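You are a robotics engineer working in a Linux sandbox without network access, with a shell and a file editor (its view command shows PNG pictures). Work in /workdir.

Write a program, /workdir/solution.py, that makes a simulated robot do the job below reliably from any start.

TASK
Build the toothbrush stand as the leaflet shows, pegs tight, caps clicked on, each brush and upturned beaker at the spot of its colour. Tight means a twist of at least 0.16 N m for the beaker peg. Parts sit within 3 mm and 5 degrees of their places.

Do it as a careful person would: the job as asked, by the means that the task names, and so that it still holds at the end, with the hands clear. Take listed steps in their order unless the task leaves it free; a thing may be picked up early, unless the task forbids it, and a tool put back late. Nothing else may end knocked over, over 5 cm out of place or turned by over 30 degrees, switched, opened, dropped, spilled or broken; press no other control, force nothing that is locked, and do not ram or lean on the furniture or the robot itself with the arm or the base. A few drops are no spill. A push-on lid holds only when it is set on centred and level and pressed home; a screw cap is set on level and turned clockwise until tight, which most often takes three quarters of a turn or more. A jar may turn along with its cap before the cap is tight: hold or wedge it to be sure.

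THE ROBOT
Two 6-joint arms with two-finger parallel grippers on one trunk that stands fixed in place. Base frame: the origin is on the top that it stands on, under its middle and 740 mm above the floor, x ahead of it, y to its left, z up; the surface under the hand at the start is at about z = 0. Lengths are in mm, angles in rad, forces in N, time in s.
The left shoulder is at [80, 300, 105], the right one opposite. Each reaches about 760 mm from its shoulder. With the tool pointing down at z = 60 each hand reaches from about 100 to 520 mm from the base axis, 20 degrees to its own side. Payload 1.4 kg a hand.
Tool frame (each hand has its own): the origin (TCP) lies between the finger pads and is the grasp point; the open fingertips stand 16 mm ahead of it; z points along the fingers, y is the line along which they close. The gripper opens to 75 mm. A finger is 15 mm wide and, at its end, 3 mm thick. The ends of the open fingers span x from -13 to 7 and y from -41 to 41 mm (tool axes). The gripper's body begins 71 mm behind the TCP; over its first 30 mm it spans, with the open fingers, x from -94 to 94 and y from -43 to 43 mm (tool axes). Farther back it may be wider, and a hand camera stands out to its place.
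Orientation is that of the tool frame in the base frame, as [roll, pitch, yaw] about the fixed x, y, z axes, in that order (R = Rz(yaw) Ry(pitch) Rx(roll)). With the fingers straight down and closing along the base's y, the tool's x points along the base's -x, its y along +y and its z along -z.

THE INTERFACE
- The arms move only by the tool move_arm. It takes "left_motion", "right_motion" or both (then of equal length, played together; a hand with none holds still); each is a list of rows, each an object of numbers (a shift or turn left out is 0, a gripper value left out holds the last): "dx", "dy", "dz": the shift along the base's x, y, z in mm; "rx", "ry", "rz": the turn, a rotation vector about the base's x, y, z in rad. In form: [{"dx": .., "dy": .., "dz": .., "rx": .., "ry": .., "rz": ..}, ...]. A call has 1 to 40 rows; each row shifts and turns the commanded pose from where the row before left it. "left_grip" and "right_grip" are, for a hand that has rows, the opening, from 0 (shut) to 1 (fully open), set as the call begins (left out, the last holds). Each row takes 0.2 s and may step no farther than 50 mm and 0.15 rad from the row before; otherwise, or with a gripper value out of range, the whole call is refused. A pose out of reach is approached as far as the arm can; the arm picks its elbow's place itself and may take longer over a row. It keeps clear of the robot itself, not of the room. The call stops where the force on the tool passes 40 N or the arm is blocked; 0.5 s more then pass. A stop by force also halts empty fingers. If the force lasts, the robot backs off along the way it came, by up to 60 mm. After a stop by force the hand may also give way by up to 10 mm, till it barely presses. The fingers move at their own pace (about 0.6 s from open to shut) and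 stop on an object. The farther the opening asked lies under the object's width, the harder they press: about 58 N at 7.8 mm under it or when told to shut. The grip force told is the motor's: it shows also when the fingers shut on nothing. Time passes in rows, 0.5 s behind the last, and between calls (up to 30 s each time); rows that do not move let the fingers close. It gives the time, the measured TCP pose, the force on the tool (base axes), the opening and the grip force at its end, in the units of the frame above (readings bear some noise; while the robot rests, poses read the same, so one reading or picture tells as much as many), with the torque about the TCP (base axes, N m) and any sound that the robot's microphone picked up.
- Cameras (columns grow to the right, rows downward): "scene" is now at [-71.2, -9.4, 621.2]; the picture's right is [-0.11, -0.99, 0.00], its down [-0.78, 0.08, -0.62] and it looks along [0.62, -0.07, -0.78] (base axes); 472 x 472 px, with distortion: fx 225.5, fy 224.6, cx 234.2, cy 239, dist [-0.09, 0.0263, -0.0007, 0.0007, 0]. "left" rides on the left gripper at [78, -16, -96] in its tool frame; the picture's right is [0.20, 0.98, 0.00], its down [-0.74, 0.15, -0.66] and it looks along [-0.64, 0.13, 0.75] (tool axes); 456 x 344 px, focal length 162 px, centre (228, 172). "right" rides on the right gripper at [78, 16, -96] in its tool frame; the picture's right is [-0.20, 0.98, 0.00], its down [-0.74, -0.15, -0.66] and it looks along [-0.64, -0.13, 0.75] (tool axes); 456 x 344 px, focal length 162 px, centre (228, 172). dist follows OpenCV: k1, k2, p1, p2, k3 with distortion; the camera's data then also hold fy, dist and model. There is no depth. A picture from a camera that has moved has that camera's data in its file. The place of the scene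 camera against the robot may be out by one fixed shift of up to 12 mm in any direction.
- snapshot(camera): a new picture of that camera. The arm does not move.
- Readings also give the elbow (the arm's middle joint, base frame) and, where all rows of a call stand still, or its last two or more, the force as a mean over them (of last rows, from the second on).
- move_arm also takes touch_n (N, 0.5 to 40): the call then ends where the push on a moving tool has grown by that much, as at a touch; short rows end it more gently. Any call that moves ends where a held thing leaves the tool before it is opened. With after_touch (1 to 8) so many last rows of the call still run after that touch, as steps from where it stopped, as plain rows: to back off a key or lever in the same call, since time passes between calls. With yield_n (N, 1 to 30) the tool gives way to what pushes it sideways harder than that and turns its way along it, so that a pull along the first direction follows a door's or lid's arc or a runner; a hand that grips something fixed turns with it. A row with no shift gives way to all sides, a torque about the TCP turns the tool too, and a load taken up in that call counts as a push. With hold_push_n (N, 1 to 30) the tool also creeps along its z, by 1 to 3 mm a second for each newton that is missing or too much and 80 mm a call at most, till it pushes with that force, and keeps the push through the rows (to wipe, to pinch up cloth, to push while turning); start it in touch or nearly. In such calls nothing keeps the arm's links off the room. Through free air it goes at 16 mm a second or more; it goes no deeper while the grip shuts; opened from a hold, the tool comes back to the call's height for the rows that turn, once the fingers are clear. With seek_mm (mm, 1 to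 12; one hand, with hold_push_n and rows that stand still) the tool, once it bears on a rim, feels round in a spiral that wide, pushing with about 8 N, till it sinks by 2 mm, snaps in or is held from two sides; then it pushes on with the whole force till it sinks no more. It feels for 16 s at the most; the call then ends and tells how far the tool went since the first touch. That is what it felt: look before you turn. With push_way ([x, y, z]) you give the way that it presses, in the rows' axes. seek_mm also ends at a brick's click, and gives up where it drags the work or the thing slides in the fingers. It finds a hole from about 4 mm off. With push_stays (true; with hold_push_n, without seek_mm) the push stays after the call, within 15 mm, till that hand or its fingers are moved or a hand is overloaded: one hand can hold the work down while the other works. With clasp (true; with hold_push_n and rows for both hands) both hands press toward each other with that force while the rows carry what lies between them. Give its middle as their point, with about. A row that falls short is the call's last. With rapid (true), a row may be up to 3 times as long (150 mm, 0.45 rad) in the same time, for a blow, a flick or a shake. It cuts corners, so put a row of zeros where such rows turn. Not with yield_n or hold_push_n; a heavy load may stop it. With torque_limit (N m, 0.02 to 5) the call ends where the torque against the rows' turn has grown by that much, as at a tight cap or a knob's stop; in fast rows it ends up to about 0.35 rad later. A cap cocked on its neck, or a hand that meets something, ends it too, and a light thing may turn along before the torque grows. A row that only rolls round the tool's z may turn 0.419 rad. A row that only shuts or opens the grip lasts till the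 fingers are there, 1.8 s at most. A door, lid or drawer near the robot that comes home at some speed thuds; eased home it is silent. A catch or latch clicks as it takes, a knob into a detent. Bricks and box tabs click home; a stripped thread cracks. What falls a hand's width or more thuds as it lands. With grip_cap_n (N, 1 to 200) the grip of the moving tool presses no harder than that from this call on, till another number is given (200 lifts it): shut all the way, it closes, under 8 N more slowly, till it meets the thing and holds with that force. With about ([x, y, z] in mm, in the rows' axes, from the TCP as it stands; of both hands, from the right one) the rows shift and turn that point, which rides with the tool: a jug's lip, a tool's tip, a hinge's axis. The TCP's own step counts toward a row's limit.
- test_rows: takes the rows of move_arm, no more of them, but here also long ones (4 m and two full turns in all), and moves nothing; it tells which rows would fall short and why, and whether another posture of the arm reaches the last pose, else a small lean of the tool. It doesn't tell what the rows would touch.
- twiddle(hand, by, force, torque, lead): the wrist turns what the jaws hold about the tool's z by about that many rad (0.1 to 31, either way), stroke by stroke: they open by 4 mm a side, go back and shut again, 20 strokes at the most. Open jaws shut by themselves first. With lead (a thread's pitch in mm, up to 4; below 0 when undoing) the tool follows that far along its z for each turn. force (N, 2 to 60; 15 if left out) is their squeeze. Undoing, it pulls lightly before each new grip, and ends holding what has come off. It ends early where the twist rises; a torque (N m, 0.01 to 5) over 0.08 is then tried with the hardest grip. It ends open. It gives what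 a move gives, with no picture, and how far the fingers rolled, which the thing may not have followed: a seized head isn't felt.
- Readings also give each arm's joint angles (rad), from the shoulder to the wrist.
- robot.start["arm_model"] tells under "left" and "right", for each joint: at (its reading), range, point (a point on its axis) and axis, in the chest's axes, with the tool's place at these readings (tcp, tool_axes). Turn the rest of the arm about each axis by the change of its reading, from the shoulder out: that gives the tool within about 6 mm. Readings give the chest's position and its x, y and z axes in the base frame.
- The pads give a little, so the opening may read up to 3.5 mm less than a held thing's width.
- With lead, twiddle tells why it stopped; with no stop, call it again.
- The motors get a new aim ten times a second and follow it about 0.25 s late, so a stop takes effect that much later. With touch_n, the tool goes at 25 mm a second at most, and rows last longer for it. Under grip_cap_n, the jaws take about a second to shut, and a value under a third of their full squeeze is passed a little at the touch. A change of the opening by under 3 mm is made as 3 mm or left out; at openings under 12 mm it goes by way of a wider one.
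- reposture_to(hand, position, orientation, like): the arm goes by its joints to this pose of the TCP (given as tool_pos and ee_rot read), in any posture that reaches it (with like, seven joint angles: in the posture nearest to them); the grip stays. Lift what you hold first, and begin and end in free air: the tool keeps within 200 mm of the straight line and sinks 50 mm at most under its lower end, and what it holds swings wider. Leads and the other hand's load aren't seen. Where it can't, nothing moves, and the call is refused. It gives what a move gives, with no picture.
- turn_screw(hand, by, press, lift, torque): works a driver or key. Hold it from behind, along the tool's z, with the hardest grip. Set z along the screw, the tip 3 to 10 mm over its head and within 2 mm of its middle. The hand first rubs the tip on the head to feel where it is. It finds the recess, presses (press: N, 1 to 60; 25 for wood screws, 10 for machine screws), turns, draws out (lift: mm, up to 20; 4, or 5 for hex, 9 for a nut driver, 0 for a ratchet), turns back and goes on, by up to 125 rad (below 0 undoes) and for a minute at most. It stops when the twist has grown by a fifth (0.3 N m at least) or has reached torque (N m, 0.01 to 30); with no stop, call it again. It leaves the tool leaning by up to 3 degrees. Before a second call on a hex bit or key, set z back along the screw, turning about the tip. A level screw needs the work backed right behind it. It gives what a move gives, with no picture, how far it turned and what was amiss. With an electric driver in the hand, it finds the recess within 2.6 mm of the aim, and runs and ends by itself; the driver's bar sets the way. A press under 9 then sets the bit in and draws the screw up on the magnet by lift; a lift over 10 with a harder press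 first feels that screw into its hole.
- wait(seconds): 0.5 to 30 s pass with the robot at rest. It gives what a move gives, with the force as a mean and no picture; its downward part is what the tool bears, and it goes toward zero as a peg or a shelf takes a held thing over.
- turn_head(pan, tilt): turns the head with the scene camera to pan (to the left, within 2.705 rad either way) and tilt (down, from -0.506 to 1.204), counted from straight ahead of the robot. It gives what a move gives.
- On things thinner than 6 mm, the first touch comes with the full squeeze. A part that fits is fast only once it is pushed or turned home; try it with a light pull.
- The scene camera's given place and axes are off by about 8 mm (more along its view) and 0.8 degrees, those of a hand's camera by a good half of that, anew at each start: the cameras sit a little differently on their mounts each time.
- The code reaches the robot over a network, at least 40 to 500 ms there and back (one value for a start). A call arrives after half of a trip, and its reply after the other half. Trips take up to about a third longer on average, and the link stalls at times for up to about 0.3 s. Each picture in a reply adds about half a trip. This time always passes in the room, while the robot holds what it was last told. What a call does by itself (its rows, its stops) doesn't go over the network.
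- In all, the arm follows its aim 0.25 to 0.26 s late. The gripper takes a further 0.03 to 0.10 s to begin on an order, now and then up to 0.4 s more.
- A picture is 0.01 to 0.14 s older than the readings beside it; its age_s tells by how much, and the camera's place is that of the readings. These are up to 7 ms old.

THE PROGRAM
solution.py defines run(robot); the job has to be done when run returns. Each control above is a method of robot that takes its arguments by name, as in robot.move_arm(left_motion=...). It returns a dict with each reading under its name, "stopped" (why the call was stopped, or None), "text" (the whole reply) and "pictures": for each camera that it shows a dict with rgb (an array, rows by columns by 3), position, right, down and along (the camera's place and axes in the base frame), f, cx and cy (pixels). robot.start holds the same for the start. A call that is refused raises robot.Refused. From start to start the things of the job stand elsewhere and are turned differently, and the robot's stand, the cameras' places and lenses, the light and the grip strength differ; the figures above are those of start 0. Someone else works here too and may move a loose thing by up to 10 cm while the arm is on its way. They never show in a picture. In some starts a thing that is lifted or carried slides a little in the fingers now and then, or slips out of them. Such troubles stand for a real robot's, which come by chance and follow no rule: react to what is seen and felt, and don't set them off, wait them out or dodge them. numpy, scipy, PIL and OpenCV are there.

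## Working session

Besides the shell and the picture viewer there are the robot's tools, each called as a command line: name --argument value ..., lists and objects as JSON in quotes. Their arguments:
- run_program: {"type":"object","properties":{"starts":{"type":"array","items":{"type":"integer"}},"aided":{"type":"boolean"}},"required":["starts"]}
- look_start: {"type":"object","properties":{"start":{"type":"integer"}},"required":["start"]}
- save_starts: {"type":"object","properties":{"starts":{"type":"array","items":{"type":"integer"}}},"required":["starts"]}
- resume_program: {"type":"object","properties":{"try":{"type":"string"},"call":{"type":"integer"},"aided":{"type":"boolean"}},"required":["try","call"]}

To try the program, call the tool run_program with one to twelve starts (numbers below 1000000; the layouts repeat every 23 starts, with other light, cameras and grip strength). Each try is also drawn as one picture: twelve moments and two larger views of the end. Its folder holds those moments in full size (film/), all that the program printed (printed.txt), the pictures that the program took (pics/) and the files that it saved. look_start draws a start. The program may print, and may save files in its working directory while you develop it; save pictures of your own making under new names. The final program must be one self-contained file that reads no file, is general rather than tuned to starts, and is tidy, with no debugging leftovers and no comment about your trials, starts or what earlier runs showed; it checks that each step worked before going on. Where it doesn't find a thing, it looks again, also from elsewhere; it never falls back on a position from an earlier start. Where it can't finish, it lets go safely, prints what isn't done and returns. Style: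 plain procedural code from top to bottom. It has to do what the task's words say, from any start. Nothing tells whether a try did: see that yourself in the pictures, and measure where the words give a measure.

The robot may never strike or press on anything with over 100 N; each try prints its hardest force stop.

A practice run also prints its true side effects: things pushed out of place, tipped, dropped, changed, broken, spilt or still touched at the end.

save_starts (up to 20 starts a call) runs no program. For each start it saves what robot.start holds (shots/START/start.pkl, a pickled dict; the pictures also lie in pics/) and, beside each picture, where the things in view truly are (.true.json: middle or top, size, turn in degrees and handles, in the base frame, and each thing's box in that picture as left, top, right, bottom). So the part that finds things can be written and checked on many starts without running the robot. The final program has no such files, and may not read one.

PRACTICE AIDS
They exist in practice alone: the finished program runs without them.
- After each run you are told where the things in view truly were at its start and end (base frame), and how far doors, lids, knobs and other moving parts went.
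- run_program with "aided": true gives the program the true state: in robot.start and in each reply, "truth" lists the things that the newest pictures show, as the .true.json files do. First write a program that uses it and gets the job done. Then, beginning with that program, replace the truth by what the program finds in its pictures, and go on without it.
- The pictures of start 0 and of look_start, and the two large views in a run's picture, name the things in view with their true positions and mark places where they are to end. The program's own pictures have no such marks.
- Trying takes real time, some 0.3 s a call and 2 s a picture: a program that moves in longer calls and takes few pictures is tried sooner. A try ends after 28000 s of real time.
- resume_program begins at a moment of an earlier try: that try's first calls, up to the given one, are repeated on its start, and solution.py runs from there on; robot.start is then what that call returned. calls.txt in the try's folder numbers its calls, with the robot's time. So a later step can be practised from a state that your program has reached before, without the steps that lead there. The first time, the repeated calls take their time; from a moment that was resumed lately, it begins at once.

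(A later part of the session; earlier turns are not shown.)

```bash
cd /workdir; cat src/k_steps.py
```

```text
# ---------------------------------------------------------------- taking and setting down

def look(arm, *first):
    """Looks with the hand, and before that with the other one if it keeps watch. Tells what the better picture shows."""
    helper = other_arm(arm)
    watched = study(snap(helper.side), first) if helper.watching else [None] * len(first)
    return [other or own for other, own in zip(watched, study(snap(arm.side), first))]


def set_gap(arm, gap, **options):
    send(arm, [arm.aim], gap, **options)


def relax(arm):
    """Aims the joints at where they are, so that the hand presses on nothing."""
    send(arm, [arm.joints + arm.lag.mean(0)])


def approach(move):
    """Brings the open fingers round a thing, looking at it twice on the way."""
    thing, arm = move.thing, move.arm
    planned = thing.pose @ move.grasp
    go(arm, reach(arm, planned @ shift(z=-move.back)), move.opening)
    for back in (move.back, 12):
        if back < move.back:
            slide(arm, thing.pose @ move.grasp @ shift(z=-back))
        loosen(thing, 0.15 * play_of(thing))
        if look(arm, thing)[0] is False and back == move.back:
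            lose(thing, middle_of(thing))
            raise Setback("the %s is not where it was" % thing.name)
        miss = untwist(inv(planned) @ thing.pose @ move.grasp)
        if norm(miss[:3]) > 8 or norm(miss[3:]) > 0.15:
            back_off(arm, move.back - back)
            raise Setback("the %s lies elsewhere than thought" % thing.name)
    goal, lead = thing.pose @ move.grasp, np.zeros(3)
    for attempt in range(4):
        if attempt:
            slide(arm, shift(*lead) @ goal @ shift(z=-12))
        slide(arm, shift(*lead) @ goal, 4)
        miss = untwist(inv(tool_now(arm)) @ goal)
        print("    reach", miss[:3].round(1))  # dev
        if norm(miss[:3] / [2.5, 3.5, 3]) < 1:
            break
        lead += 0.4 * goal[:3, :3] @ np.clip(miss[:3], -6, 6)
    return miss


def pick(move):
    thing, arm = move.thing, move.arm
    thing.missed.append(move.key)
    reached = norm(approach(move)[:3]) < 6
    if reached:
        set_gap(arm, 0, grip_cap_n=thing.kind.squeeze)
    print("    gap", arm.gap, arm.reply[arm.side + "_grasp_force"])  # dev
    if not reached or not -4.5 < arm.gap - move.width < 3:
        set_gap(arm, move.opening)
        back_off(arm, move.back)
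        raise Setback("the fingers did not close on the %s" % thing.name)
    move.origin = Bag(goal=thing.pose, joint=thing.joint, support=thing.support)
    if thing.support:
        move.origin.goal = inv(thing.support.pose) @ thing.pose
    thing.haunts = [(end.support, end.goal, end.joint) for end in (move.origin, move) if end.support]
    pose = twist(untwist(inv(tool_now(arm)) @ thing.pose @ move.grasp) * [1, 0, 1, 0, 1, 0]) @ inv(move.grasp)
    spin = np.sqrt(world.covariance[thing.slot, thing.slot][5, 5]) * (thing.name in FIXTURES)
    believe(thing, pose, with_spin(adjoint(inv(pose)) * [0.8, 0.4, 0.8, 0.008, 0.008, 0.008], spin))
    arm.held, arm.move, thing.holder, thing.handled = thing, move, arm, True
    if not thing.engaged:
        slide(arm, shift(z=thing.joint.lift) @ tool_now(arm))
        check_held(arm)


def check_held(arm, slack=0.02):
    thing = arm.held
    loosen(thing, slack * play_of(thing))
    look(arm, thing)
    print("    held", untwist(thing.pose @ arm.move.grasp).round(3), arm.gap)  # dev


def hand_over(arm):
    """Counts the held thing as resting where it is now; if that is at its goal, then upright and at the goal's height."""
    move, thing, joint = arm.move, arm.held, arm.move.joint
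    pose, goal = tool_now(arm) @ thing.pose, goal_of(move)
    if np.abs(misses(arm)).max() < 5:
        pose = pose_of(goal[:3, :3], np.r_[middle_of(thing, pose)[:2] - middle_of(thing, goal)[:2], 0] + goal[:3, 3])
        root = doubt_of(pose, 1 + joint.play[0], 0.3 if joint.deep else 0.7, 0.008 + joint.play[1], 0.02 + joint.play[2], thing.points.mean(0))
    else:
        root = doubt_of(pose, 4, 4, 0.05, 0.05)
    arm.held = thing.holder = None
    believe(thing, pose, root, move.support)
    thing.joint, thing.stops = joint, move.stops


def let_go(arm):
    relax(arm)
    if arm.held:
        hand_over(arm)
    set_gap(arm, arm.move.opening)
    back_off(arm, arm.move.back)


# ---------------------------------------------------------------- fitting things into their places

def goal_of(move):
    return move.support.pose @ move.goal if move.support else move.goal


def tool_for(arm, height):
    """The tool's pose that has the held thing at a height over its goal."""
    return shift(z=height) @ goal_of(arm.move) @ inv(arm.held.pose)


def misses(arm):
    """Where the held thing's ends are, counted from where the goal has them."""
    ends = arm.move.joint.ends
    return carry(tool_now(arm) @ arm.held.pose, ends) - carry(goal_of(arm.move), ends)


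def height(arm):
    return misses(arm)[:, 2].max()


def bring(arm, lift):
    """Carries the held thing to a height over its goal, which may have been moved meanwhile."""
    for _ in range(4):
        go(arm, reach(arm, tool_for(arm, lift)))
        check_held(arm)
        if norm((true_frames(arm, reach(arm, tool_for(arm, lift)))[6] - tool_now(arm))[:3, 3]) < 12:
            return
    raise Setback("could not bring the %s over its place" % arm.held.name)


def keep_watch(arm):
    """Posts the other hand where its camera sees from the side how the held thing goes in, if there is such a place."""
    helper, goal, lift = other_arm(arm), goal_of(arm.move), arm.move.joint.lift
    tools = np.array([tool_for(arm, height) for height in (lift, lift / 2, 0)] + [tool_for(arm, 0) @ shift(z=-arm.move.back)])
    stations = joints_for(arm, tools, 0.3)
    points = carry(goal, [(0, 0, z) for z in np.linspace(0, lift + 50, 9)])
    options = np.concatenate([lookouts(helper, points[2:-2], distance) for distance in (230, 290)])
    for station in stations[~np.isnan(stations[:, 0])]:
        options = options[clearance(helper, options, FULL_GAP, beside=station) > 20] if len(options) else options

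    def worth(joints):
        ray = points[4] - (true_frames(helper, joints)[6] @ helper.mount.pose)[:3, 3]
        seen = in_view(helper, joints, points, stations[0]).mean() + in_view(helper, joints, points[:5], stations[2]).mean()
        return seen * (0.5 + abs(unit(ray) @ tools[0, :3, Y])) / (300 + norm(ray))

    for joints in sorted(options[:150], key=worth, reverse=True)[:4]:
        try:
            drive(helper, joints)
        except NoWay:
            continue
        helper.watching = True
        print("    watch %d options, worth %.2f" % (len(options), 500 * worth(joints)), (true_frames(helper, joints)[6] @ helper.mount.pose)[:3, 3].round())  # dev
        return


def draw_out(arm, rim):
    if misses(arm)[:, 2].min() < rim - 2:
        press(arm, shift(z=rim + 4) @ goal_of(arm.move), [0, 0, 0], 4)
    slide(arm, tool_for(arm, rim + 7), 4, free=False)


def tip_in(arm, rim):
    """The dish dips a corner into the recess, slides to the end wall, lowers its long edge and slides to the side wall."""
    goal, (length, width, _) = goal_of(arm.move), arm.held.points.max(0)
    for end, side in RANDOM.permutation([(-1, -1), (-1, 1), (1, -1), (1, 1)]):
        corner = shift(length * end, width * side)
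        poses = [goal @ shift(-back * end, -aside * side, rim - 3) @ corner @ turn(Y, end * pitch) @ turn(X, -side * 0.12) @ inv(corner)
                 for back, aside, pitch in ((6, 4, 0.05), (0, 4, 0.05), (0, 4, 0), (0, 0, 0))]
        if not np.isnan(joints_for(arm, np.array(poses) @ inv(arm.held.pose), lean=0)).any():
            break
    slide(arm, shift(z=8) @ poses[0] @ inv(arm.held.pose))
    slide(arm, poses[0] @ inv(arm.held.pose), 2, free=False)
    state(arm, "entry %d %d" % (end, side))  # dev
    for pose, force in zip(poses[1:] + [goal], [(1.2, 0, -1.5), (0.9, 0, -2), (0, 1.6, -2), (0, 0.6, -3)]):
        press(arm, pose, goal[:3, :3] @ (np.array(force) * [end, side, 1]))
        state(arm, "tip")  # dev


def pass_rim(arm, rim):
    """Tries an opening, along a widening spiral, until the held thing goes in.

    Where it lands on something firm, the landing shows how far the arm strays. The pins sway and show nothing.
    """
    move, joint, lead, phase = arm.move, arm.move.joint, np.zeros(3), RANDOM.uniform(0, 2 * PI)
    long, firm = len(joint.ends) > 1, joint is not JOINTS["bridge"] and joint is not JOINTS["cap"]
    depth = 6 if joint.deep else 3.5
    for attempt in range(8 if joint is JOINTS["dish"] else 16):
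        if attempt:
            draw_out(arm, rim)
        else:
            slide(arm, tool_for(arm, rim + 6))
        if long or attempt % 2 == 0:
            check_held(arm)
        stray = carry(turn(Z, phase + 2.4 * attempt), [joint.spiral * np.sqrt(attempt), 0, 0])
        if joint is JOINTS["dish"]:
            tip_in(arm, rim)
        else:
            swoop(arm, shift(*lead + stray) @ tool_for(arm, rim), goal_of(move)[:3, 3] + [0, 0, rim], depth + 2 * joint.deep)
        if long and height(arm) < rim - 0.5:
            check_held(arm, 0.25)
        state(arm, "peck")  # dev
        lead -= 0.6 * firm * np.clip(misses(arm).mean(0) - stray, -3, 3) * [1, 1, 0]
        if rim - depth - 0.5 < height(arm) < (rim - 1.5 if joint is JOINTS["bridge"] else np.inf):
            press(arm, shift(*stray) @ shift(z=rim - depth - 2.5) @ goal_of(move), [0, 0, -1])
            if long and height(arm) < rim - 2:
                check_held(arm, 0.1)
            state(arm, "rub")  # dev
        if height(arm) < rim - depth:
            return
    draw_out(arm, rim)
    raise Setback("the %s does not go in" % arm.held.name)


def set_down(arm):
    slide(arm, tool_for(arm, 8))
    slide(arm, tool_for(arm, -1.5), 2.5, free=False)
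    state(arm, "down")  # dev


def centre(arm):
    """Lands a loosely fitting thing, and lands it anew until it is in the middle of its play."""
    def miss():
        return (carry(tool_now(arm) @ arm.held.pose, pivot) - carry(goal_of(arm.move), pivot * [0, 0, 1])) * [1, 1, 0]

    pivot = np.array(arm.move.joint.pivot, float)
    lead = -goal_of(arm.move)[:3, :2] @ pivot[:2]
    slide(arm, tool_for(arm, 7))
    check_held(arm)
    if norm(miss()) > 8:
        raise Setback("the %s is not in its place" % arm.held.name)
    for _ in range(6):
        swoop(arm, shift(*lead) @ tool_for(arm, 0), carry(goal_of(arm.move), pivot), 2)
        lead -= 0.25 * np.clip(miss(), -3, 3)
        state(arm, "centre %s" % miss().round(1))  # dev
        check_held(arm)
        lead -= 0.2 * np.clip(miss(), -3, 3)
        state(arm, "      seen %s" % miss().round(1))  # dev
        if norm(miss()) < 1.2 and height(arm) < 3 or norm(miss()) > 8:
            break


def push_home(arm):
    for force in (2, 4, 7):
        press(arm, goal_of(arm.move), [0, 0, -force])
        state(arm, "home")  # dev
        if height(arm) < 1.5:
            break


def click_on(arm):
    for force in (7, 14, 19, 24, 29, 35, 42):
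        if not arm.clicked:
            press(arm, goal_of(arm.move), [0, 0, -force], 4)
            state(arm, "click")  # dev
    press(arm, goal_of(arm.move), [0, 0, -2], 3)
    print("clicked", arm.clicked, height(arm).round(1))  # dev
    if not (arm.clicked or arm.held.engaged):
        raise Setback("the cap does not click on")


def round_peg(arm, angles):
    """The postures that have the hand on the peg, turned clockwise by some angles."""
    return joints_for(arm, goal_of(arm.move) @ turn(Z, -angles) @ shift(z=1) @ arm.move.grasp, 0.02, 0.05)


def turn_peg(arm, angles, force):
    """Turns the peg while pressing on it, which keeps the foot from turning along. Gives the twist."""
    rub(arm, round_peg(arm, angles), goal_of(arm.move)[:3, 3], force)
    print("    turn %.2f twist %.2f gap %.1f" % (angles[-1], arm.reply[arm.side + "_wrist_torque"][Z], arm.gap), ((tool_now(arm) @ inv(arm.move.grasp) @ shift(z=88))[:3, 3] - carry(goal_of(arm.move), [0, 0, 88])).round(1), np.round(arm.reply[arm.side + "_force"]), "t=%.0f" % world.robot.time)  # dev
    return arm.reply[arm.side + "_wrist_torque"][Z]


def stroke_of(arm):
    """The angles through which the hand has room to turn round the peg."""
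    angles = np.arange(-30, 31) * 0.135
    path = round_peg(arm, angles)
    free = ~np.isnan(path[:, 0])
    free[free] = clearance(arm, path[free], arm.move.opening, ignoring=arm.move.thing) > 0
    runs = label(free)[0]
    angles = angles[free & (runs == runs[np.argmin(np.abs(angles) + 10 * ~free)])]
    if len(angles) < 7:
        raise Setback("no room to turn the peg")
    return angles


def grip_peg(arm, squeeze):
    set_gap(arm, 0, grip_cap_n=squeeze)
    if arm.gap < arm.move.width - 6:
        raise Setback("the fingers did not close on the peg")


def tighten(arm, start):
    """Turns on in small steps with the hardest grip. True once the peg bears well over the twist that is asked."""
    grip_peg(arm, 200)
    return any(turn_peg(arm, np.array([angle]), 13) > 3.5 * TIGHT for angle in start + 0.045 * np.arange(1, 14))


def screw_on(arm):
    """Runs the peg down stroke by stroke, in a grip that slips when it seats, and then tightens it."""
    move, angles = arm.move, stroke_of(arm)
    stroke, turned, snug, twists = angles[angles > 0], 0, False, []
    while turned < 2 * THREAD:
        if snug or turned > 1.1 * THREAD:
            if tighten(arm, angles[0]):
                return
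            stroke, turned = stroke[5:], turned + 0.6
        grip_peg(arm, 15)
        for part in np.array_split(stroke, 1 + len(stroke) // 16) if len(stroke) else []:
            twists.append(turn_peg(arm, part, 5))
            turned += 0.135 * len(part)
            snug = twists[-1] > min(np.median(twists) + 0.09, 2 * TIGHT) or arm.gap < move.width - 4
            if snug:
                break
        send(arm, [arm.joints + arm.lag.mean(0)] * 2, move.opening)
        path = round_peg(arm, angles)
        glide(arm, path[:1 + travel(path, arm.joints).argmin()][::-1])
        if turned < 8:
            look(arm)
            glide(arm, round_peg(arm, angles[:1]))
        stroke = angles[1:]
    raise Setback("the peg does not get tight")


def deliver(arm):
    thing, joint = arm.held, arm.move.joint
    arm.clicked = False
    if not thing.engaged:
        bring(arm, joint.lift)
    if joint.deep:
        keep_watch(arm)
    for rim in [] if thing.engaged else joint.rims:
        pass_rim(arm, rim)
    if joint is JOINTS["cap"]:
        click_on(arm)
    elif joint is JOINTS["peg"]:
        if thing.engaged:
            arm.move.goal = arm.move.origin.goal
        press(arm, goal_of(arm.move), [0, 0, -3])
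        hand_over(arm)
        thing.engaged = True
        try:
            screw_on(arm)
        except Setback:
            let_go(arm)
            raise
    elif joint.play[0] < 0.8:
        push_home(arm)
    elif arm.move.place is None:
        set_down(arm)
    else:
        centre(arm)
    let_go(arm)


# ---------------------------------------------------------------- the job

def sits(thing, sideways, yaw=PI):
    """Whether a thing, as last seen, sits upright at its place on the foot, to within some mm and rad.

    A brush that stands straight is kept near enough by its holes.
    """
    rest = named("foot")[0].pose @ thing.place
    miss, lean = middle_of(thing) - middle_of(thing, rest), norm(thing.pose[:3, Z] - rest[:3, Z])
    turned = abs(untwist(inv(rest) @ thing.pose)[5]) if thing.kind.symmetry == 1 else 0
    if yaw < PI: print("placed", thing.name, thing.paint, miss.round(1), "%.3f yaw %.2f" % (lean, untwist(inv(rest) @ thing.pose)[5]), thing.sighting and "q %.2f" % thing.sighting.quality, "t=%.0f" % world.robot.time)  # dev
    if thing.name == "brush" and lean < 0.02:
        sideways = max(sideways, 3)
    return norm(miss[:2]) < sideways and abs(miss[Z]) < 4.5 and lean < 0.085 and turned < yaw


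def check_placed(thing):
    """Opens a place again if a second look bears out that the thing sits badly. A loose part may need only setting right."""
    limits = (2.1, 0.16) if thing.joint.deep and thing.tries < 4 else (4.5, 1.0)
    if sits(thing, *limits):
        return
    loosen(thing, 0.3 * play_of(thing))
    seen = look_closely(thing)
    if seen and sits(thing, *limits):
        return
    thing.engaged = seen and thing.joint.deep and sits(thing, 6)
    if thing.engaged and not plan(thing, thing.place, 0):
        return print("The %s %s sits off centre, out of the hands' reach." % (thing.paint, thing.name))
    thing.place = None
    raise Setback("the %s does not sit right" % thing.name)


def finish(move):
    """Takes the held thing to its goal and looks whether it sits there, unless its click or its twist has shown that."""
    thing, arm, joint = move.thing, move.arm, move.joint
    deliver(arm)
    if joint is JOINTS["cap"] or joint is JOINTS["peg"]:
        thing.place, thing.engaged = move.place, True
    elif not (look(arm, thing)[0] or look_closely(thing)):
        lose(thing, middle_of(thing))
        raise Setback("the %s is not where it was set down" % thing.name)
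    elif move.place is not None:
        thing.place, thing.engaged, thing.tries = move.place, True, thing.tries + 1
        check_placed(thing)
    if move.place is not None and joint.play[0] < 0.8:
        believe(thing, goal_of(move), doubt_of(goal_of(move), joint.play[0], 0.2, *joint.play[1:]), move.support)
    if move.place is not None or move.goal is not move.origin.goal:
        thing.missed = []
    park(other_arm(arm))


def carry_on(arm):
    """After a setback with a thing in the hand: tries once more, then puts it back, and at last just lets go."""
    move = arm.move
    move.retries += 1
    if move.retries > 3 or arm.held.engaged:
        return let_go(arm)
    if move.retries > 1:
        move.thing.failed += [move.end_key] * (move.place is not None)
        move.goal, move.joint, move.support = move.origin.goal, move.origin.joint, move.origin.support
        move.place, move.stops = None, []
    finish(move)


def open_tasks():
    """The things that could go to the open places of the first step that has any."""
    for step in world.steps:
        tasks = [(thing, place) for name, paint, place in step if not any(thing.place is place for thing in named(name))
                 for thing in named(name) if thing.place is None and paint in (None, thing.paint)]
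        if tasks:
            return tasks
    return []


def inspect():
    """Looks the stand over from both sides. The places of loose parts that have shifted are open again."""
    parts = named("beaker") + named("brush")
    for thing in parts:
        loosen(thing, doubt_of(thing.pose, 1, 0, 0.015, 0.05, thing.points.mean(0)))
    for arm in world.arms:
        calibrate(arm, 1)
    for thing in parts:
        check_placed(thing)


def advance():
    """Makes the next move of the job. False when none is left."""
    study(snap("scene"))
    for arm in world.arms:
        if arm.held:
            carry_on(arm)
            return True
    explore(world.things)
    if not open_tasks():
        inspect()
    if not open_tasks():
        return False
    move = choose(open_tasks())
    print("move", move.thing.name, move.thing.paint, move.arm.side, "tilt %.0f cost %.1f" % (np.degrees(move.tilt), move.cost), goal_of(move)[:3, 3].round(), "t=%.0f" % world.robot.time)  # dev
    pick(move)
    finish(move)
    foot = named("foot")[0]
    loosen(foot, doubt_of(foot.pose, 0.2, 0, 0, 0.001))
    return True


def build():
    setbacks = 0
    while setbacks < PATIENCE:
        checkpoint()  # dev
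        try:
            if not advance():
                return
        except (Setback, world.robot.Refused) as setback:
            print("Setback:", setback)
            setbacks += 1
    raise Setback("too many setbacks")


def withdraw():
    """Sets down what is still held and takes both hands away from the stand."""
    for arm in 3 * world.arms:
        try:
            if arm.held:
                arm.move.retries = max(arm.move.retries, 1)
                carry_on(arm)
            park(arm)
        except (Setback, world.robot.Refused) as setback:
            print("Setback:", setback)


def places():
    """The steps of the leaflet: each a list of a kind of thing, its paint if that matters, and its place on the foot."""
    brushes, beakers = linear_sum_assignment(-world.spots[:4, :4])[1], linear_sum_assignment(-world.spots[4:, 4:])[1] + 4
    return [[("dish", None, shift(z=14.5))], [("post", None, shift(x, 0, 7.5)) for x in (-SOCKET_X, SOCKET_X)],
            [("bridge", None, shift(z=100.8))], [("cap", None, shift(x, 0, 112.8)) for x in (-SOCKET_X, SOCKET_X)],
            [("peg", None, shift(x, 0, FOOT_TOP)) for x in (-STUD_X, STUD_X)],
            [("beaker", paint, shift(SPOTS[k, 0], 0, 32.6)) for paint, k in zip(SPOT_PAINTS[4:], beakers)],
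            [("brush", paint, shift(SPOTS[k, 0], 0, BRUSH_Z)) for paint, k in zip(SPOT_PAINTS, brushes)]]
```

```bash
cd /workdir; cat src/d_filter.py src/f_find.py src/g_plan.py src/y_setup.py src/z_run.py
```

```text
# ---------------------------------------------------------------- what is known, and how well

world = Bag(robot=None, arms=[], things=[], fixed=[], frames=[], scene=None, covariance=np.zeros((0, 0)),
            table_colours={}, table=np.zeros((0, 2)), unseen=None, interest=None, spots=0)


def named(name):
    return [thing for thing in world.things if thing.name == name]


def add_unknowns(deviations):
    first = len(world.covariance)
    world.covariance = np.pad(world.covariance, (0, len(deviations)))
    slot = slice(first, first + len(deviations))
    world.covariance[slot, slot] = np.diag(np.square(deviations))
    return slot


def add_frame(pose, deviations, **more):
    frame = Bag(pose=pose, slot=add_unknowns(deviations), **more)
    world.frames.append(frame)
    return frame


def believe(frame, pose, root, support=None):
    """Starts a frame afresh at a pose, with the root of its covariance in its own axes, and maybe on a support."""
    frame.pose, frame.support = pose, support
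    world.covariance[frame.slot], world.covariance[:, frame.slot] = 0, 0
    if support:
        link = adjoint(inv(pose) @ support.pose)
        world.covariance[frame.slot] = link @ world.covariance[support.slot]
        world.covariance[:, frame.slot] = world.covariance[:, support.slot] @ link.T
    world.covariance[frame.slot, frame.slot] += root @ root.T


def doubt_of(pose, sideways, upward, tilt, yaw, about=(0, 0, 0)):
    """The root of a covariance that is given in the parent's axes, about a point of the thing."""
    pivot = shift(*carry(pose, about))
    return adjoint(inv(pose) @ pivot) * [sideways, sideways, upward, tilt, tilt, yaw]


def with_spin(root, deviation):
    """Adds doubt about a thing's turn round its own z."""
    return np.c_[root, [0, 0, 0, 0, 0, deviation]]


def riders(support):
    return [thing for thing in world.things if thing.support is support and thing.pose is not None]


def loosen(thing, root):
    """Allows for an unseen shift of a thing, along with all that stands on it."""
    spread = np.zeros((len(world.covariance), root.shape[1]))
    for part in [thing] + riders(thing):
        spread[part.slot] = adjoint(inv(part.pose) @ thing.pose) @ root
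    world.covariance += spread @ spread.T


def let_wander(arm, travel):
    """The part of the joints' error that no model explains fades as they travel."""
    slot, kept = slice(arm.slot.start + 12, arm.slot.stop), 0.95 * np.exp(-2 * travel)
    arm.errors = arm.errors * np.repeat([1, 1, kept], 6)
    world.covariance[slot] *= kept
    world.covariance[:, slot] *= kept
    world.covariance[slot, slot] += np.diag(WANDER ** 2 * (1 - kept ** 2))


def attach(pose, slopes, frame):
    """Goes on from a pose to a frame fixed to it. The slopes tell how each unknown twists the result."""
    pose, slopes = pose @ frame.pose, slopes.copy()
    if frame.slot:
        slopes[:, frame.slot] += adjoint(pose)
    return pose, slopes


def tool_with_slopes(arm, joints):
    _, slopes = attach(np.eye(4), np.zeros((6, len(world.covariance))), arm.base)
    frames = true_frames(arm, joints)
    screws = np.stack([adjoint(frames[k])[:, 3 + AXES[k]] for k in range(6)], 1)
    slopes[:, arm.slot] = np.c_[screws, screws * weights(joints), screws]
    return frames[6], slopes


def eye_of(view):
    if view.arm:
        return attach(*tool_with_slopes(view.arm, view.joints[view.arm.side]), view.arm.mount)
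    return attach(view.given, np.zeros((6, len(world.covariance))), world.scene)


def place_of(thing, view):
    if thing.holder:
        return attach(*tool_with_slopes(thing.holder, view.joints[thing.holder.side]), thing)
    return attach(np.eye(4), np.zeros((6, len(world.covariance))), thing)


def expected(thing, view):
    """The thing's pose before the camera, and how each unknown twists it in its own axes."""
    (eye, eye_slopes), (place, slopes) = eye_of(view), place_of(thing, view)
    return inv(eye) @ place, adjoint(inv(place)) @ (slopes - eye_slopes)


def absorb(measure):
    """An iterated Kalman update. measure() gives the misfit and its slopes, both scaled by the noise."""
    frames = [frame for frame in world.frames if frame.pose is not None]
    poses, errors = np.array([frame.pose for frame in frames]), [arm.errors for arm in world.arms]
    step = np.zeros(len(world.covariance))
    for _ in range(3):
        misfit, slopes = measure()
        cross = world.covariance @ slopes.T
        gain = cross @ inv(slopes @ cross + np.eye(len(misfit)))
        step = gain @ (slopes @ step - misfit)
        for frame, pose in zip(frames, poses @ twist([step[frame.slot] for frame in frames])):
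            frame.pose = pose
        for arm, before in zip(world.arms, errors):
            arm.errors = before + step[arm.slot]
    world.covariance -= gain @ cross.T
    world.covariance = (world.covariance + world.covariance.T) / 2


def absorb_sighting(thing, view, sighting):
    def measure():
        pose, slopes = expected(thing, view)
        return sighting.weight @ (untwist(inv(sighting.pose) @ pose) - sighting.rest), sighting.weight @ slopes
    absorb(measure)


# ---------------------------------------------------------------- finding things and keeping track of them

def root_of(covariance):
    values, vectors = np.linalg.eigh(covariance)
    return vectors * np.sqrt(np.maximum(values, 0))


def convincing(sighting):
    return sighting is not None and sighting.quality > 0.6 and sighting.count >= 10 and sighting.surprise < 6


def merit(sighting):
    return sighting.count / 4 - sighting.surprise ** 2 / 2 if sighting else 0


def weight_of(sighting):
    return sighting.count * sighting.quality ** 3 if sighting else 0


def play_of(thing):
    """The root of the covariance of a slip in the fingers or of a nudge."""
    if thing.holder:
        return with_spin(adjoint(inv(thing.pose)) * [4, 0.3, 4, 0.02, 0.12, 0.02], 0.2 * (thing.name == "brush"))
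    return doubt_of(thing.pose, 4, 0.5 * (not thing.engaged), 0.02, 0.08 * (thing.kind.symmetry < 24 or abs(thing.pose[2, 2]) < 0.9), thing.points.mean(0))


def track(thing, view, doubtful=0.45):
    """Looks for a thing where it is expected. True if seen, False if it is not there, None if it is out of sight."""
    pose, slopes = expected(thing, view)
    scenery = stage(view)
    edges = visible_edges(view, scenery, thing, pose)
    if edges.telling.sum() < 11:
        return None
    covariance = slopes @ world.covariance @ slopes.T + np.diag(2 * thing.coarse * MODEL_ERROR) ** 2 + vagueness(thing, pose)
    sighting = fit(view, scenery, thing, pose, root_of(covariance))
    play = None
    if thing.loose and view.arm and not (convincing(sighting) and sighting.surprise < 3 and sighting.quality > 0.8):
        root = play_of(thing)
        shifted = fit(view, scenery, thing, pose, root_of(covariance + root @ root.T))
        if convincing(shifted) and merit(shifted) > merit(sighting) + 4:
            sighting, play = shifted, root
    thing.sighting = sighting
    if thing.loose and not (thing.holder or thing.engaged) and not (sighting and sighting.quality > doubtful) \
            and find_again(thing, view, 1.5 * weight_of(sighting)):
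        return True
    if not convincing(sighting):
        return False
    if play is not None:
        print("    shifted", thing.name, untwist(inv(pose) @ sighting.best).round(2))  # dev
        loosen(thing, play)
    absorb_sighting(thing, view, sighting)
    return True


def unexplained(view, scenery):
    """The pixels that show neither the robot nor a known thing."""
    height, width = view.rgb.shape[:2]
    grid = np.stack(np.meshgrid(np.arange(1, width, 3), np.arange(1, height, 3)), -1)
    rays = rays_of(view, grid.reshape(-1, 2))
    covered = (first_hits(scenery.things, rays)[1] >= 0) | behind_arms(scenery, 2000 * rays)
    covered = cv2.resize(covered.reshape(grid.shape[:2]).astype(np.uint8), None, fx=3, fy=3, interpolation=cv2.INTER_NEAREST)
    return np.pad(cv2.dilate(covered, np.ones((5, 5))) == 0, (0, 2), "edge")[:height, :width]


def on_level(view, pixels, height):
    """Where the rays through pixels come down to a height; far away if they do not."""
    eye = eye_of(view)[0]
    ways = rays_of(view, pixels) @ eye[:3, :3].T
    return eye[:3, 3] + ways * (eye[2, 3] - height) / np.maximum(-ways[..., 2:], 1e-3)


def guesses(thing, view, free, rests):
    """For each patch of a thing's paint and each way it can rest, the poses on the table that fill the patch best."""
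    to_eye, size = inv(eye_of(view)[0]), np.sort(np.ptp(thing.points, axis=0))
    mask = cv2.morphologyEx(((likeness(view, thing.paint) > 0.5) & free).astype(np.uint8), cv2.MORPH_OPEN, np.ones((2, 2)))
    mask = binary_fill_holes(cv2.morphologyEx(mask, cv2.MORPH_CLOSE, np.ones((3, 3))))
    evidence = np.pad(np.float32(np.where(mask, 1, -1 * free))[1:-1, 1:-1], 1)
    _, _, stats, middles = cv2.connectedComponentsWithStats(mask.astype(np.uint8))
    yaws = np.arange(72) * PI / 36
    for area, middle in zip(stats[1:, 4], middles[1:]):
        for rest in rests:
            points = carry(rest, thing.points)
            centre = points.mean(0)
            spot = on_level(view, middle, centre[2])
            if not over_table(spot) or not 0.12 < area * (carry(to_eye, spot)[2] / view.focal[0]) ** 2 / size[1:].prod() < 4:
                continue
            slides = RANDOM.normal(size=(2, 80, 72)) * size[2] * np.linspace(0, 0.2, 80)[:, None]
            poses = shift(spot[0] + slides[0], spot[1] + slides[1]) @ turn(Z, yaws) @ shift(*-centre[:2])
            spokes = (points - centre)[::1 + len(points) // 40]
            inner, outer = (lookup(evidence, pixels_of(view, carry(to_eye @ poses.reshape(-1, 4, 4), centre + scale * spokes)))
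                            .reshape(80, 72, -1) for scale in (0.85, 1.2))
            scores = np.where(inner.mean(2) > 0.1, inner.mean(2) - 0.3 * (outer > 0.5).mean(2), -np.inf)
            period = 2 * PI / (thing.kind.symmetry if abs(rest[2, 2]) > 0.9 else 1)
            for _ in range(3):
                k = np.unravel_index(scores.argmax(), scores.shape)
                if scores[k] > -np.inf:
                    yield poses[k] @ rest
                scores[:, np.abs((yaws - yaws[k[1]] + period / 2) % period - period / 2) < 0.5] = -np.inf


def map_table(view):
    """Adds what a picture shows of the table top to its known outline."""
    mask = cv2.erode((likeness(view, "table") > 0.6).astype(np.uint8), np.ones((3, 3)))
    _, labels, stats, _ = cv2.connectedComponentsWithStats(mask)
    rows, columns = np.nonzero(np.isin(labels, np.flatnonzero(stats[:, 4] > 1500)) & (mask > 0))
    points = on_level(view, np.c_[columns, rows][::7], 0)[:, :2]
    points = np.r_[world.table, points[norm(points, axis=1) < 1200]].astype(np.float32)
    world.table = cv2.convexHull(points)[:, 0]


def over_table(point, margin=-10):
    """Whether a point is on the table and about within reach."""
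    return cv2.pointPolygonTest(world.table, (float(point[0]), float(point[1])), True) > margin \
        and min(norm(point[:2] - arm.shoulder[:2, 3]) for arm in world.arms) < 720


def try_guesses(thing, view, poses, least, fixture=None):
    """Puts a thing at the pose that the picture bears out best, if it bears out any."""
    scenery, to_eye, results = stage(view), inv(eye_of(view)[0]), []
    middle, size = thing.points.mean(0), np.ptp(thing.points, axis=0).max()
    for pose in poses:
        root = doubt_of(pose, 1, 0.5, 0.03, 0.1) if fixture else doubt_of(pose, 3 + size / 20, thing.coarse, 0.015, 0.1, middle)
        eye_slopes = adjoint(inv(pose)) @ eye_of(view)[1]
        if not fixture:
            root = root_of(root @ root.T + eye_slopes @ world.covariance @ eye_slopes.T)
        sighting = fit(view, scenery, thing, to_eye @ pose, root)
        if convincing(sighting) and sighting.share > 0.25 and weight_of(sighting) > least:
            results.append((weight_of(sighting), inv(to_eye) @ sighting.best, pose, sighting))
    if not results:
        return False
    _, pose, guess, thing.sighting = max(results, key=lambda result: result[0])
    if fixture:
        believe(thing, guess, doubt_of(guess, 0.8, 0.3, 0.02, 0.15 if thing.name == "brush" else 0.02), fixture)
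    else:
        level = shift(*carry(pose, middle)[:2]) @ turn(Z, untwist(pose @ inv(guess))[5]) @ shift(*-carry(guess, middle)[:2]) @ guess
        flat, angular = abs(level[2, 2]) < 0.9, thing.kind.symmetry < 24
        believe(thing, level, with_spin(doubt_of(level, 30, 0.2, 0.002, 0.3 * (angular or flat), middle), 0.25 * flat * angular))
    absorb_sighting(thing, view, thing.sighting)
    return True


# ---------------------------------------------------------------- keeping clear

LEVERS = np.array([400, 400, 350, 230, 170, 110])
SIGHT = 40.0
PADDING = {"pedestal": 20, "mast": 5}
NOTHING = np.zeros((0, 4))


def other_arm(arm):
    return next(other for other in world.arms if other is not arm)


def distances(points, thing):
    """How far points are at least from a thing."""
    local = (points - thing.pose[:3, 3]) @ thing.pose[:3, :3]
    return np.min([(local @ solid.normals.T - solid.offsets).max(1) for solid in thing.solids if solid.role != "mark"], 0)


def obstacles():
    """The things that stand about, and the room over a fixture whose parts have not all been seen yet."""
    things = [thing for thing in world.things + world.fixed if thing.pose is not None and not thing.holder]
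    for name, (holder, holes, depth) in FIXTURES.items():
        fixture = named(holder)[0]
        if fixture.pose is not None and any(thing.pose is None and not thing.handled for thing in named(name)):
            height = depth + KINDS[name].points[:, 2].max()
            things.append(Bag(name="room", pose=fixture.pose, solids=[box(0, 0, 0, height, 2 * holes[-1] + 30, 40)]))
    return things


def load_of(arm):
    """Small balls along the edges of the held thing."""
    return np.pad(carry(arm.held.pose, arm.held.points), ((0, 0), (0, 1)), constant_values=2) if arm.held else NOTHING


def clearance(arm, joints, gap, load=NOTHING, ignoring=None, beside=None):
    """The least distance of the arm and its load from everything else, up to SIGHT.

    Large parts count as padded, and the wrist has to stay ahead of the shoulder's axis. The fingers may graze the table
    to take a thin thing. The other arm is taken to be at rest, unless its joints are given as beside.
    """
    joints, other = np.asarray(joints), other_arm(arm)
    centres, radii = robot_balls(arm, joints, np.r_[hand_balls(arm, gap), load])
    radii[:len(LINK_BALLS + HAND_BALLS + CAMERA_BALLS)] += 4
    points, sizes = centres.reshape(-1, 3), np.tile(radii, len(joints))
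    beyond_wrist = np.tile(np.arange(len(radii)) >= len(LINK_BALLS), len(joints))
    floor = 130 * any(thing.pose is None for thing in world.things) - 3 * bool(ignoring and ignoring.name in FIXTURES)
    room = np.minimum(points[:, 2] - sizes - floor * beyond_wrist, SIGHT)
    for thing in obstacles():
        if thing is ignoring:
            continue
        corners = carry(thing.pose, np.concatenate([solid.corners for solid in thing.solids]))
        near = np.flatnonzero(points[:, 2] - sizes < corners[:, 2].max() + SIGHT)
        for axis in (X, Y):
            near = near[np.abs(points[near, axis] - (corners[:, axis].max() + corners[:, axis].min()) / 2)
                        < np.ptp(corners[:, axis]) / 2 + sizes[near] + SIGHT]
        if thing is arm.pedestal:
            near = near[beyond_wrist[near]]
        padding = PADDING.get(thing.name, 0) * (sizes[near] > 10)
        room[near] = np.minimum(room[near], distances(points[near], thing) - sizes[near] - padding)
    far_centres, far_radii = robot_balls(other, other.rest if beside is None else beside,
                                         np.r_[hand_balls(other, FULL_GAP), load_of(other)])
    near = np.flatnonzero(((points > far_centres.min(0) - 150) & (points < far_centres.max(0) + 150)).all(1))
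    if len(near):
        room[near] = np.minimum(room[near], (cdist(points[near], far_centres) - far_radii).min(1) - sizes[near] - 10)
    room, hand = room.reshape(len(joints), -1), slice(len(LINK_BALLS), None)
    for k in range(5):
        room[:, hand] = np.minimum(room[:, hand], norm(centres[:, hand] - centres[:, k:k + 1], axis=2) - radii[hand] - radii[k])
    outreach = np.sin(np.cumsum(joints[:, 1:4], 1) - [0, CRANK, 0]) @ [UPPER_ARM, FOREARM, WRIST]
    return np.minimum(room.min(1), outreach - 30)


def travel(one, other):
    return norm((one - other) * LEVERS, axis=-1)


def route(arm, goal, gap):
    """Joint waypoints from where the arm is to the goal, or None: the shortest clear way through random postures."""
    ends, load, beside = np.array([arm.joints, goal]), load_of(arm), other_arm(arm).joints
    at_ends = clearance(arm, ends, gap, load, beside=beside)

    def clear(joints):
        needed = np.minimum(margin, (at_ends - 1.5 + 0.2 * np.maximum(travel(joints[:, None], ends) - 10, 0)).min(1))
        return clearance(arm, joints, gap, load, beside=beside) >= needed

    def passable(one, other):
        return clear(np.linspace(one, other, 5 + int(travel(one, other) / 14))).all()

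    for count, spread, margin in ((0, 0, 20), (200, 0.3, 20), (500, 0.6, 20), (700, 0.6, 12), (900, 1.0, 12), (900, 0.6, 7)):
        nodes = ends[0] + np.clip(RANDOM.uniform(-0.3, 1.3, (count, 1)), 0, 1) * (ends[1] - ends[0])
        strays = RANDOM.normal(size=(count, 6)) * [0.7, 0.7, 0.7, 1, 1, 1.5] - [0, 0.5, 0.3, 0, 0, 0]
        nodes = np.clip(nodes + RANDOM.uniform(0.1, 1, (count, 1)) * spread * strays, LOWEST, HIGHEST)
        nodes = np.r_[ends, nodes[clear(nodes)]] if count else ends
        costs, checked = travel(nodes[:, None], nodes) ** 2 + 1000, set()
        for _ in range(80):
            before = dijkstra(costs, indices=1, return_predecessors=True)[1]
            if before[0] < 0:
                break
            way = [0]
            while way[-1] != 1:
                way.append(before[way[-1]])
            blocked = [(a, b) for a, b in set(zip(way, way[1:])) - checked if not passable(nodes[a], nodes[b])]
            checked.update(zip(way, way[1:]))
            for a, b in blocked:
                costs[a, b] = costs[b, a] = 0
            if not blocked:
                kept = [0]
                while kept[-1] < len(way) - 1:
                    kept.append(next(k for k in range(len(way) - 1, 0, -1)
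                                     if k == kept[-1] + 1 or passable(nodes[way[kept[-1]]], nodes[way[k]])))
                return nodes[way][kept]
    return None


def set_up(robot):
    start = robot.start
    world.robot = robot
    square = np.array([(-18, -17, 90), (18, -17, 90), (18, 17, 90), (-18, 17, 90)])
    mast = [cone(0, 0, 0, 45, 108, 104), box(0, 0, 45, 100, 76, 66), loft(square, square + [-210, 0, 610])]
    world.fixed.append(Bag(name="mast", paint="dark", solids=mast, pose=shift(), holder=None))
    for side, sign in (("left", -1), ("right", 1)):
        tool, shoulder = pose_in(start, side), shift(60, -300 * sign, 105)
        mount, joints = inv(tool) @ given_pose(start["pictures"][side]), solve(shoulder, tool)
        offsets, sags = [0.01, 0.015, 0.025, 0.045, 0.02, 0.045], [0, 0.001, 0.002, 0.005, 0.01, 0]
        pedestal = Bag(name="pedestal", paint="dark", pose=shift(*shoulder[:2, 3]), holder=None,
                       solids=[box(0, 0, 0, 8, 84, 206), cone(0, 0, 8, 145, 96, 110)])
        world.fixed.append(pedestal)
        world.arms.append(Bag(
            side=side, sign=sign, shoulder=shoulder, pedestal=pedestal, given_mount=mount, command=tool,
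            joints=joints, aim=joints, rest=joints, parked=True, watching=False, lag=np.outer([-1, 1], FRICTION),
            gap=start[side + "_finger_gap"], held=None, reply=start, clicked=False,
            errors=np.r_[np.zeros(6), 0, 0.001, 0.003, 0.005, 0.02, 0, np.zeros(6)],
            slot=add_unknowns(np.r_[offsets, sags, WANDER]),
            base=add_frame(shoulder @ turn(Y, -0.013), [9, 4, 4, 0.008, 0.01, 0.005]),
            mount=add_frame(mount, [4.5, 4.5, 5, 0.008, 0.008, 0.008])))
    world.scene = add_frame(np.eye(4), [10, 10, 12, 0.02, 0.02, 0.02])
    for name, paint in INVENTORY:
        kind = KINDS[name]
        world.things.append(add_frame(None, [0] * 6, name=name, paint=paint, kind=kind, solids=kind.solids,
                                      points=kind.points, coarse=kind.coarse, vague=kind.vague,
                                      loose=bool(kind.holds) or name == "foot", holder=None, handled=False, engaged=False,
                                      place=None, support=None, sighting=None, tries=0, missed=[], failed=[], stops=[], haunts=[],
                                      joint=JOINTS[FIXTURES[name][0] if name in FIXTURES else "table"]))


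def run(robot):
    set_up(robot)
    try:
        survey()
        world.steps = places()
        build()
    except (Setback, robot.Refused) as setback:
        print("Giving up:", setback)
    withdraw()
    undone = [thing.paint + " " + thing.name for thing in world.things if thing.kind.holds and thing.place is None]
    print("Not done: " + ", ".join(undone) if undone else "The stand is built.")
```

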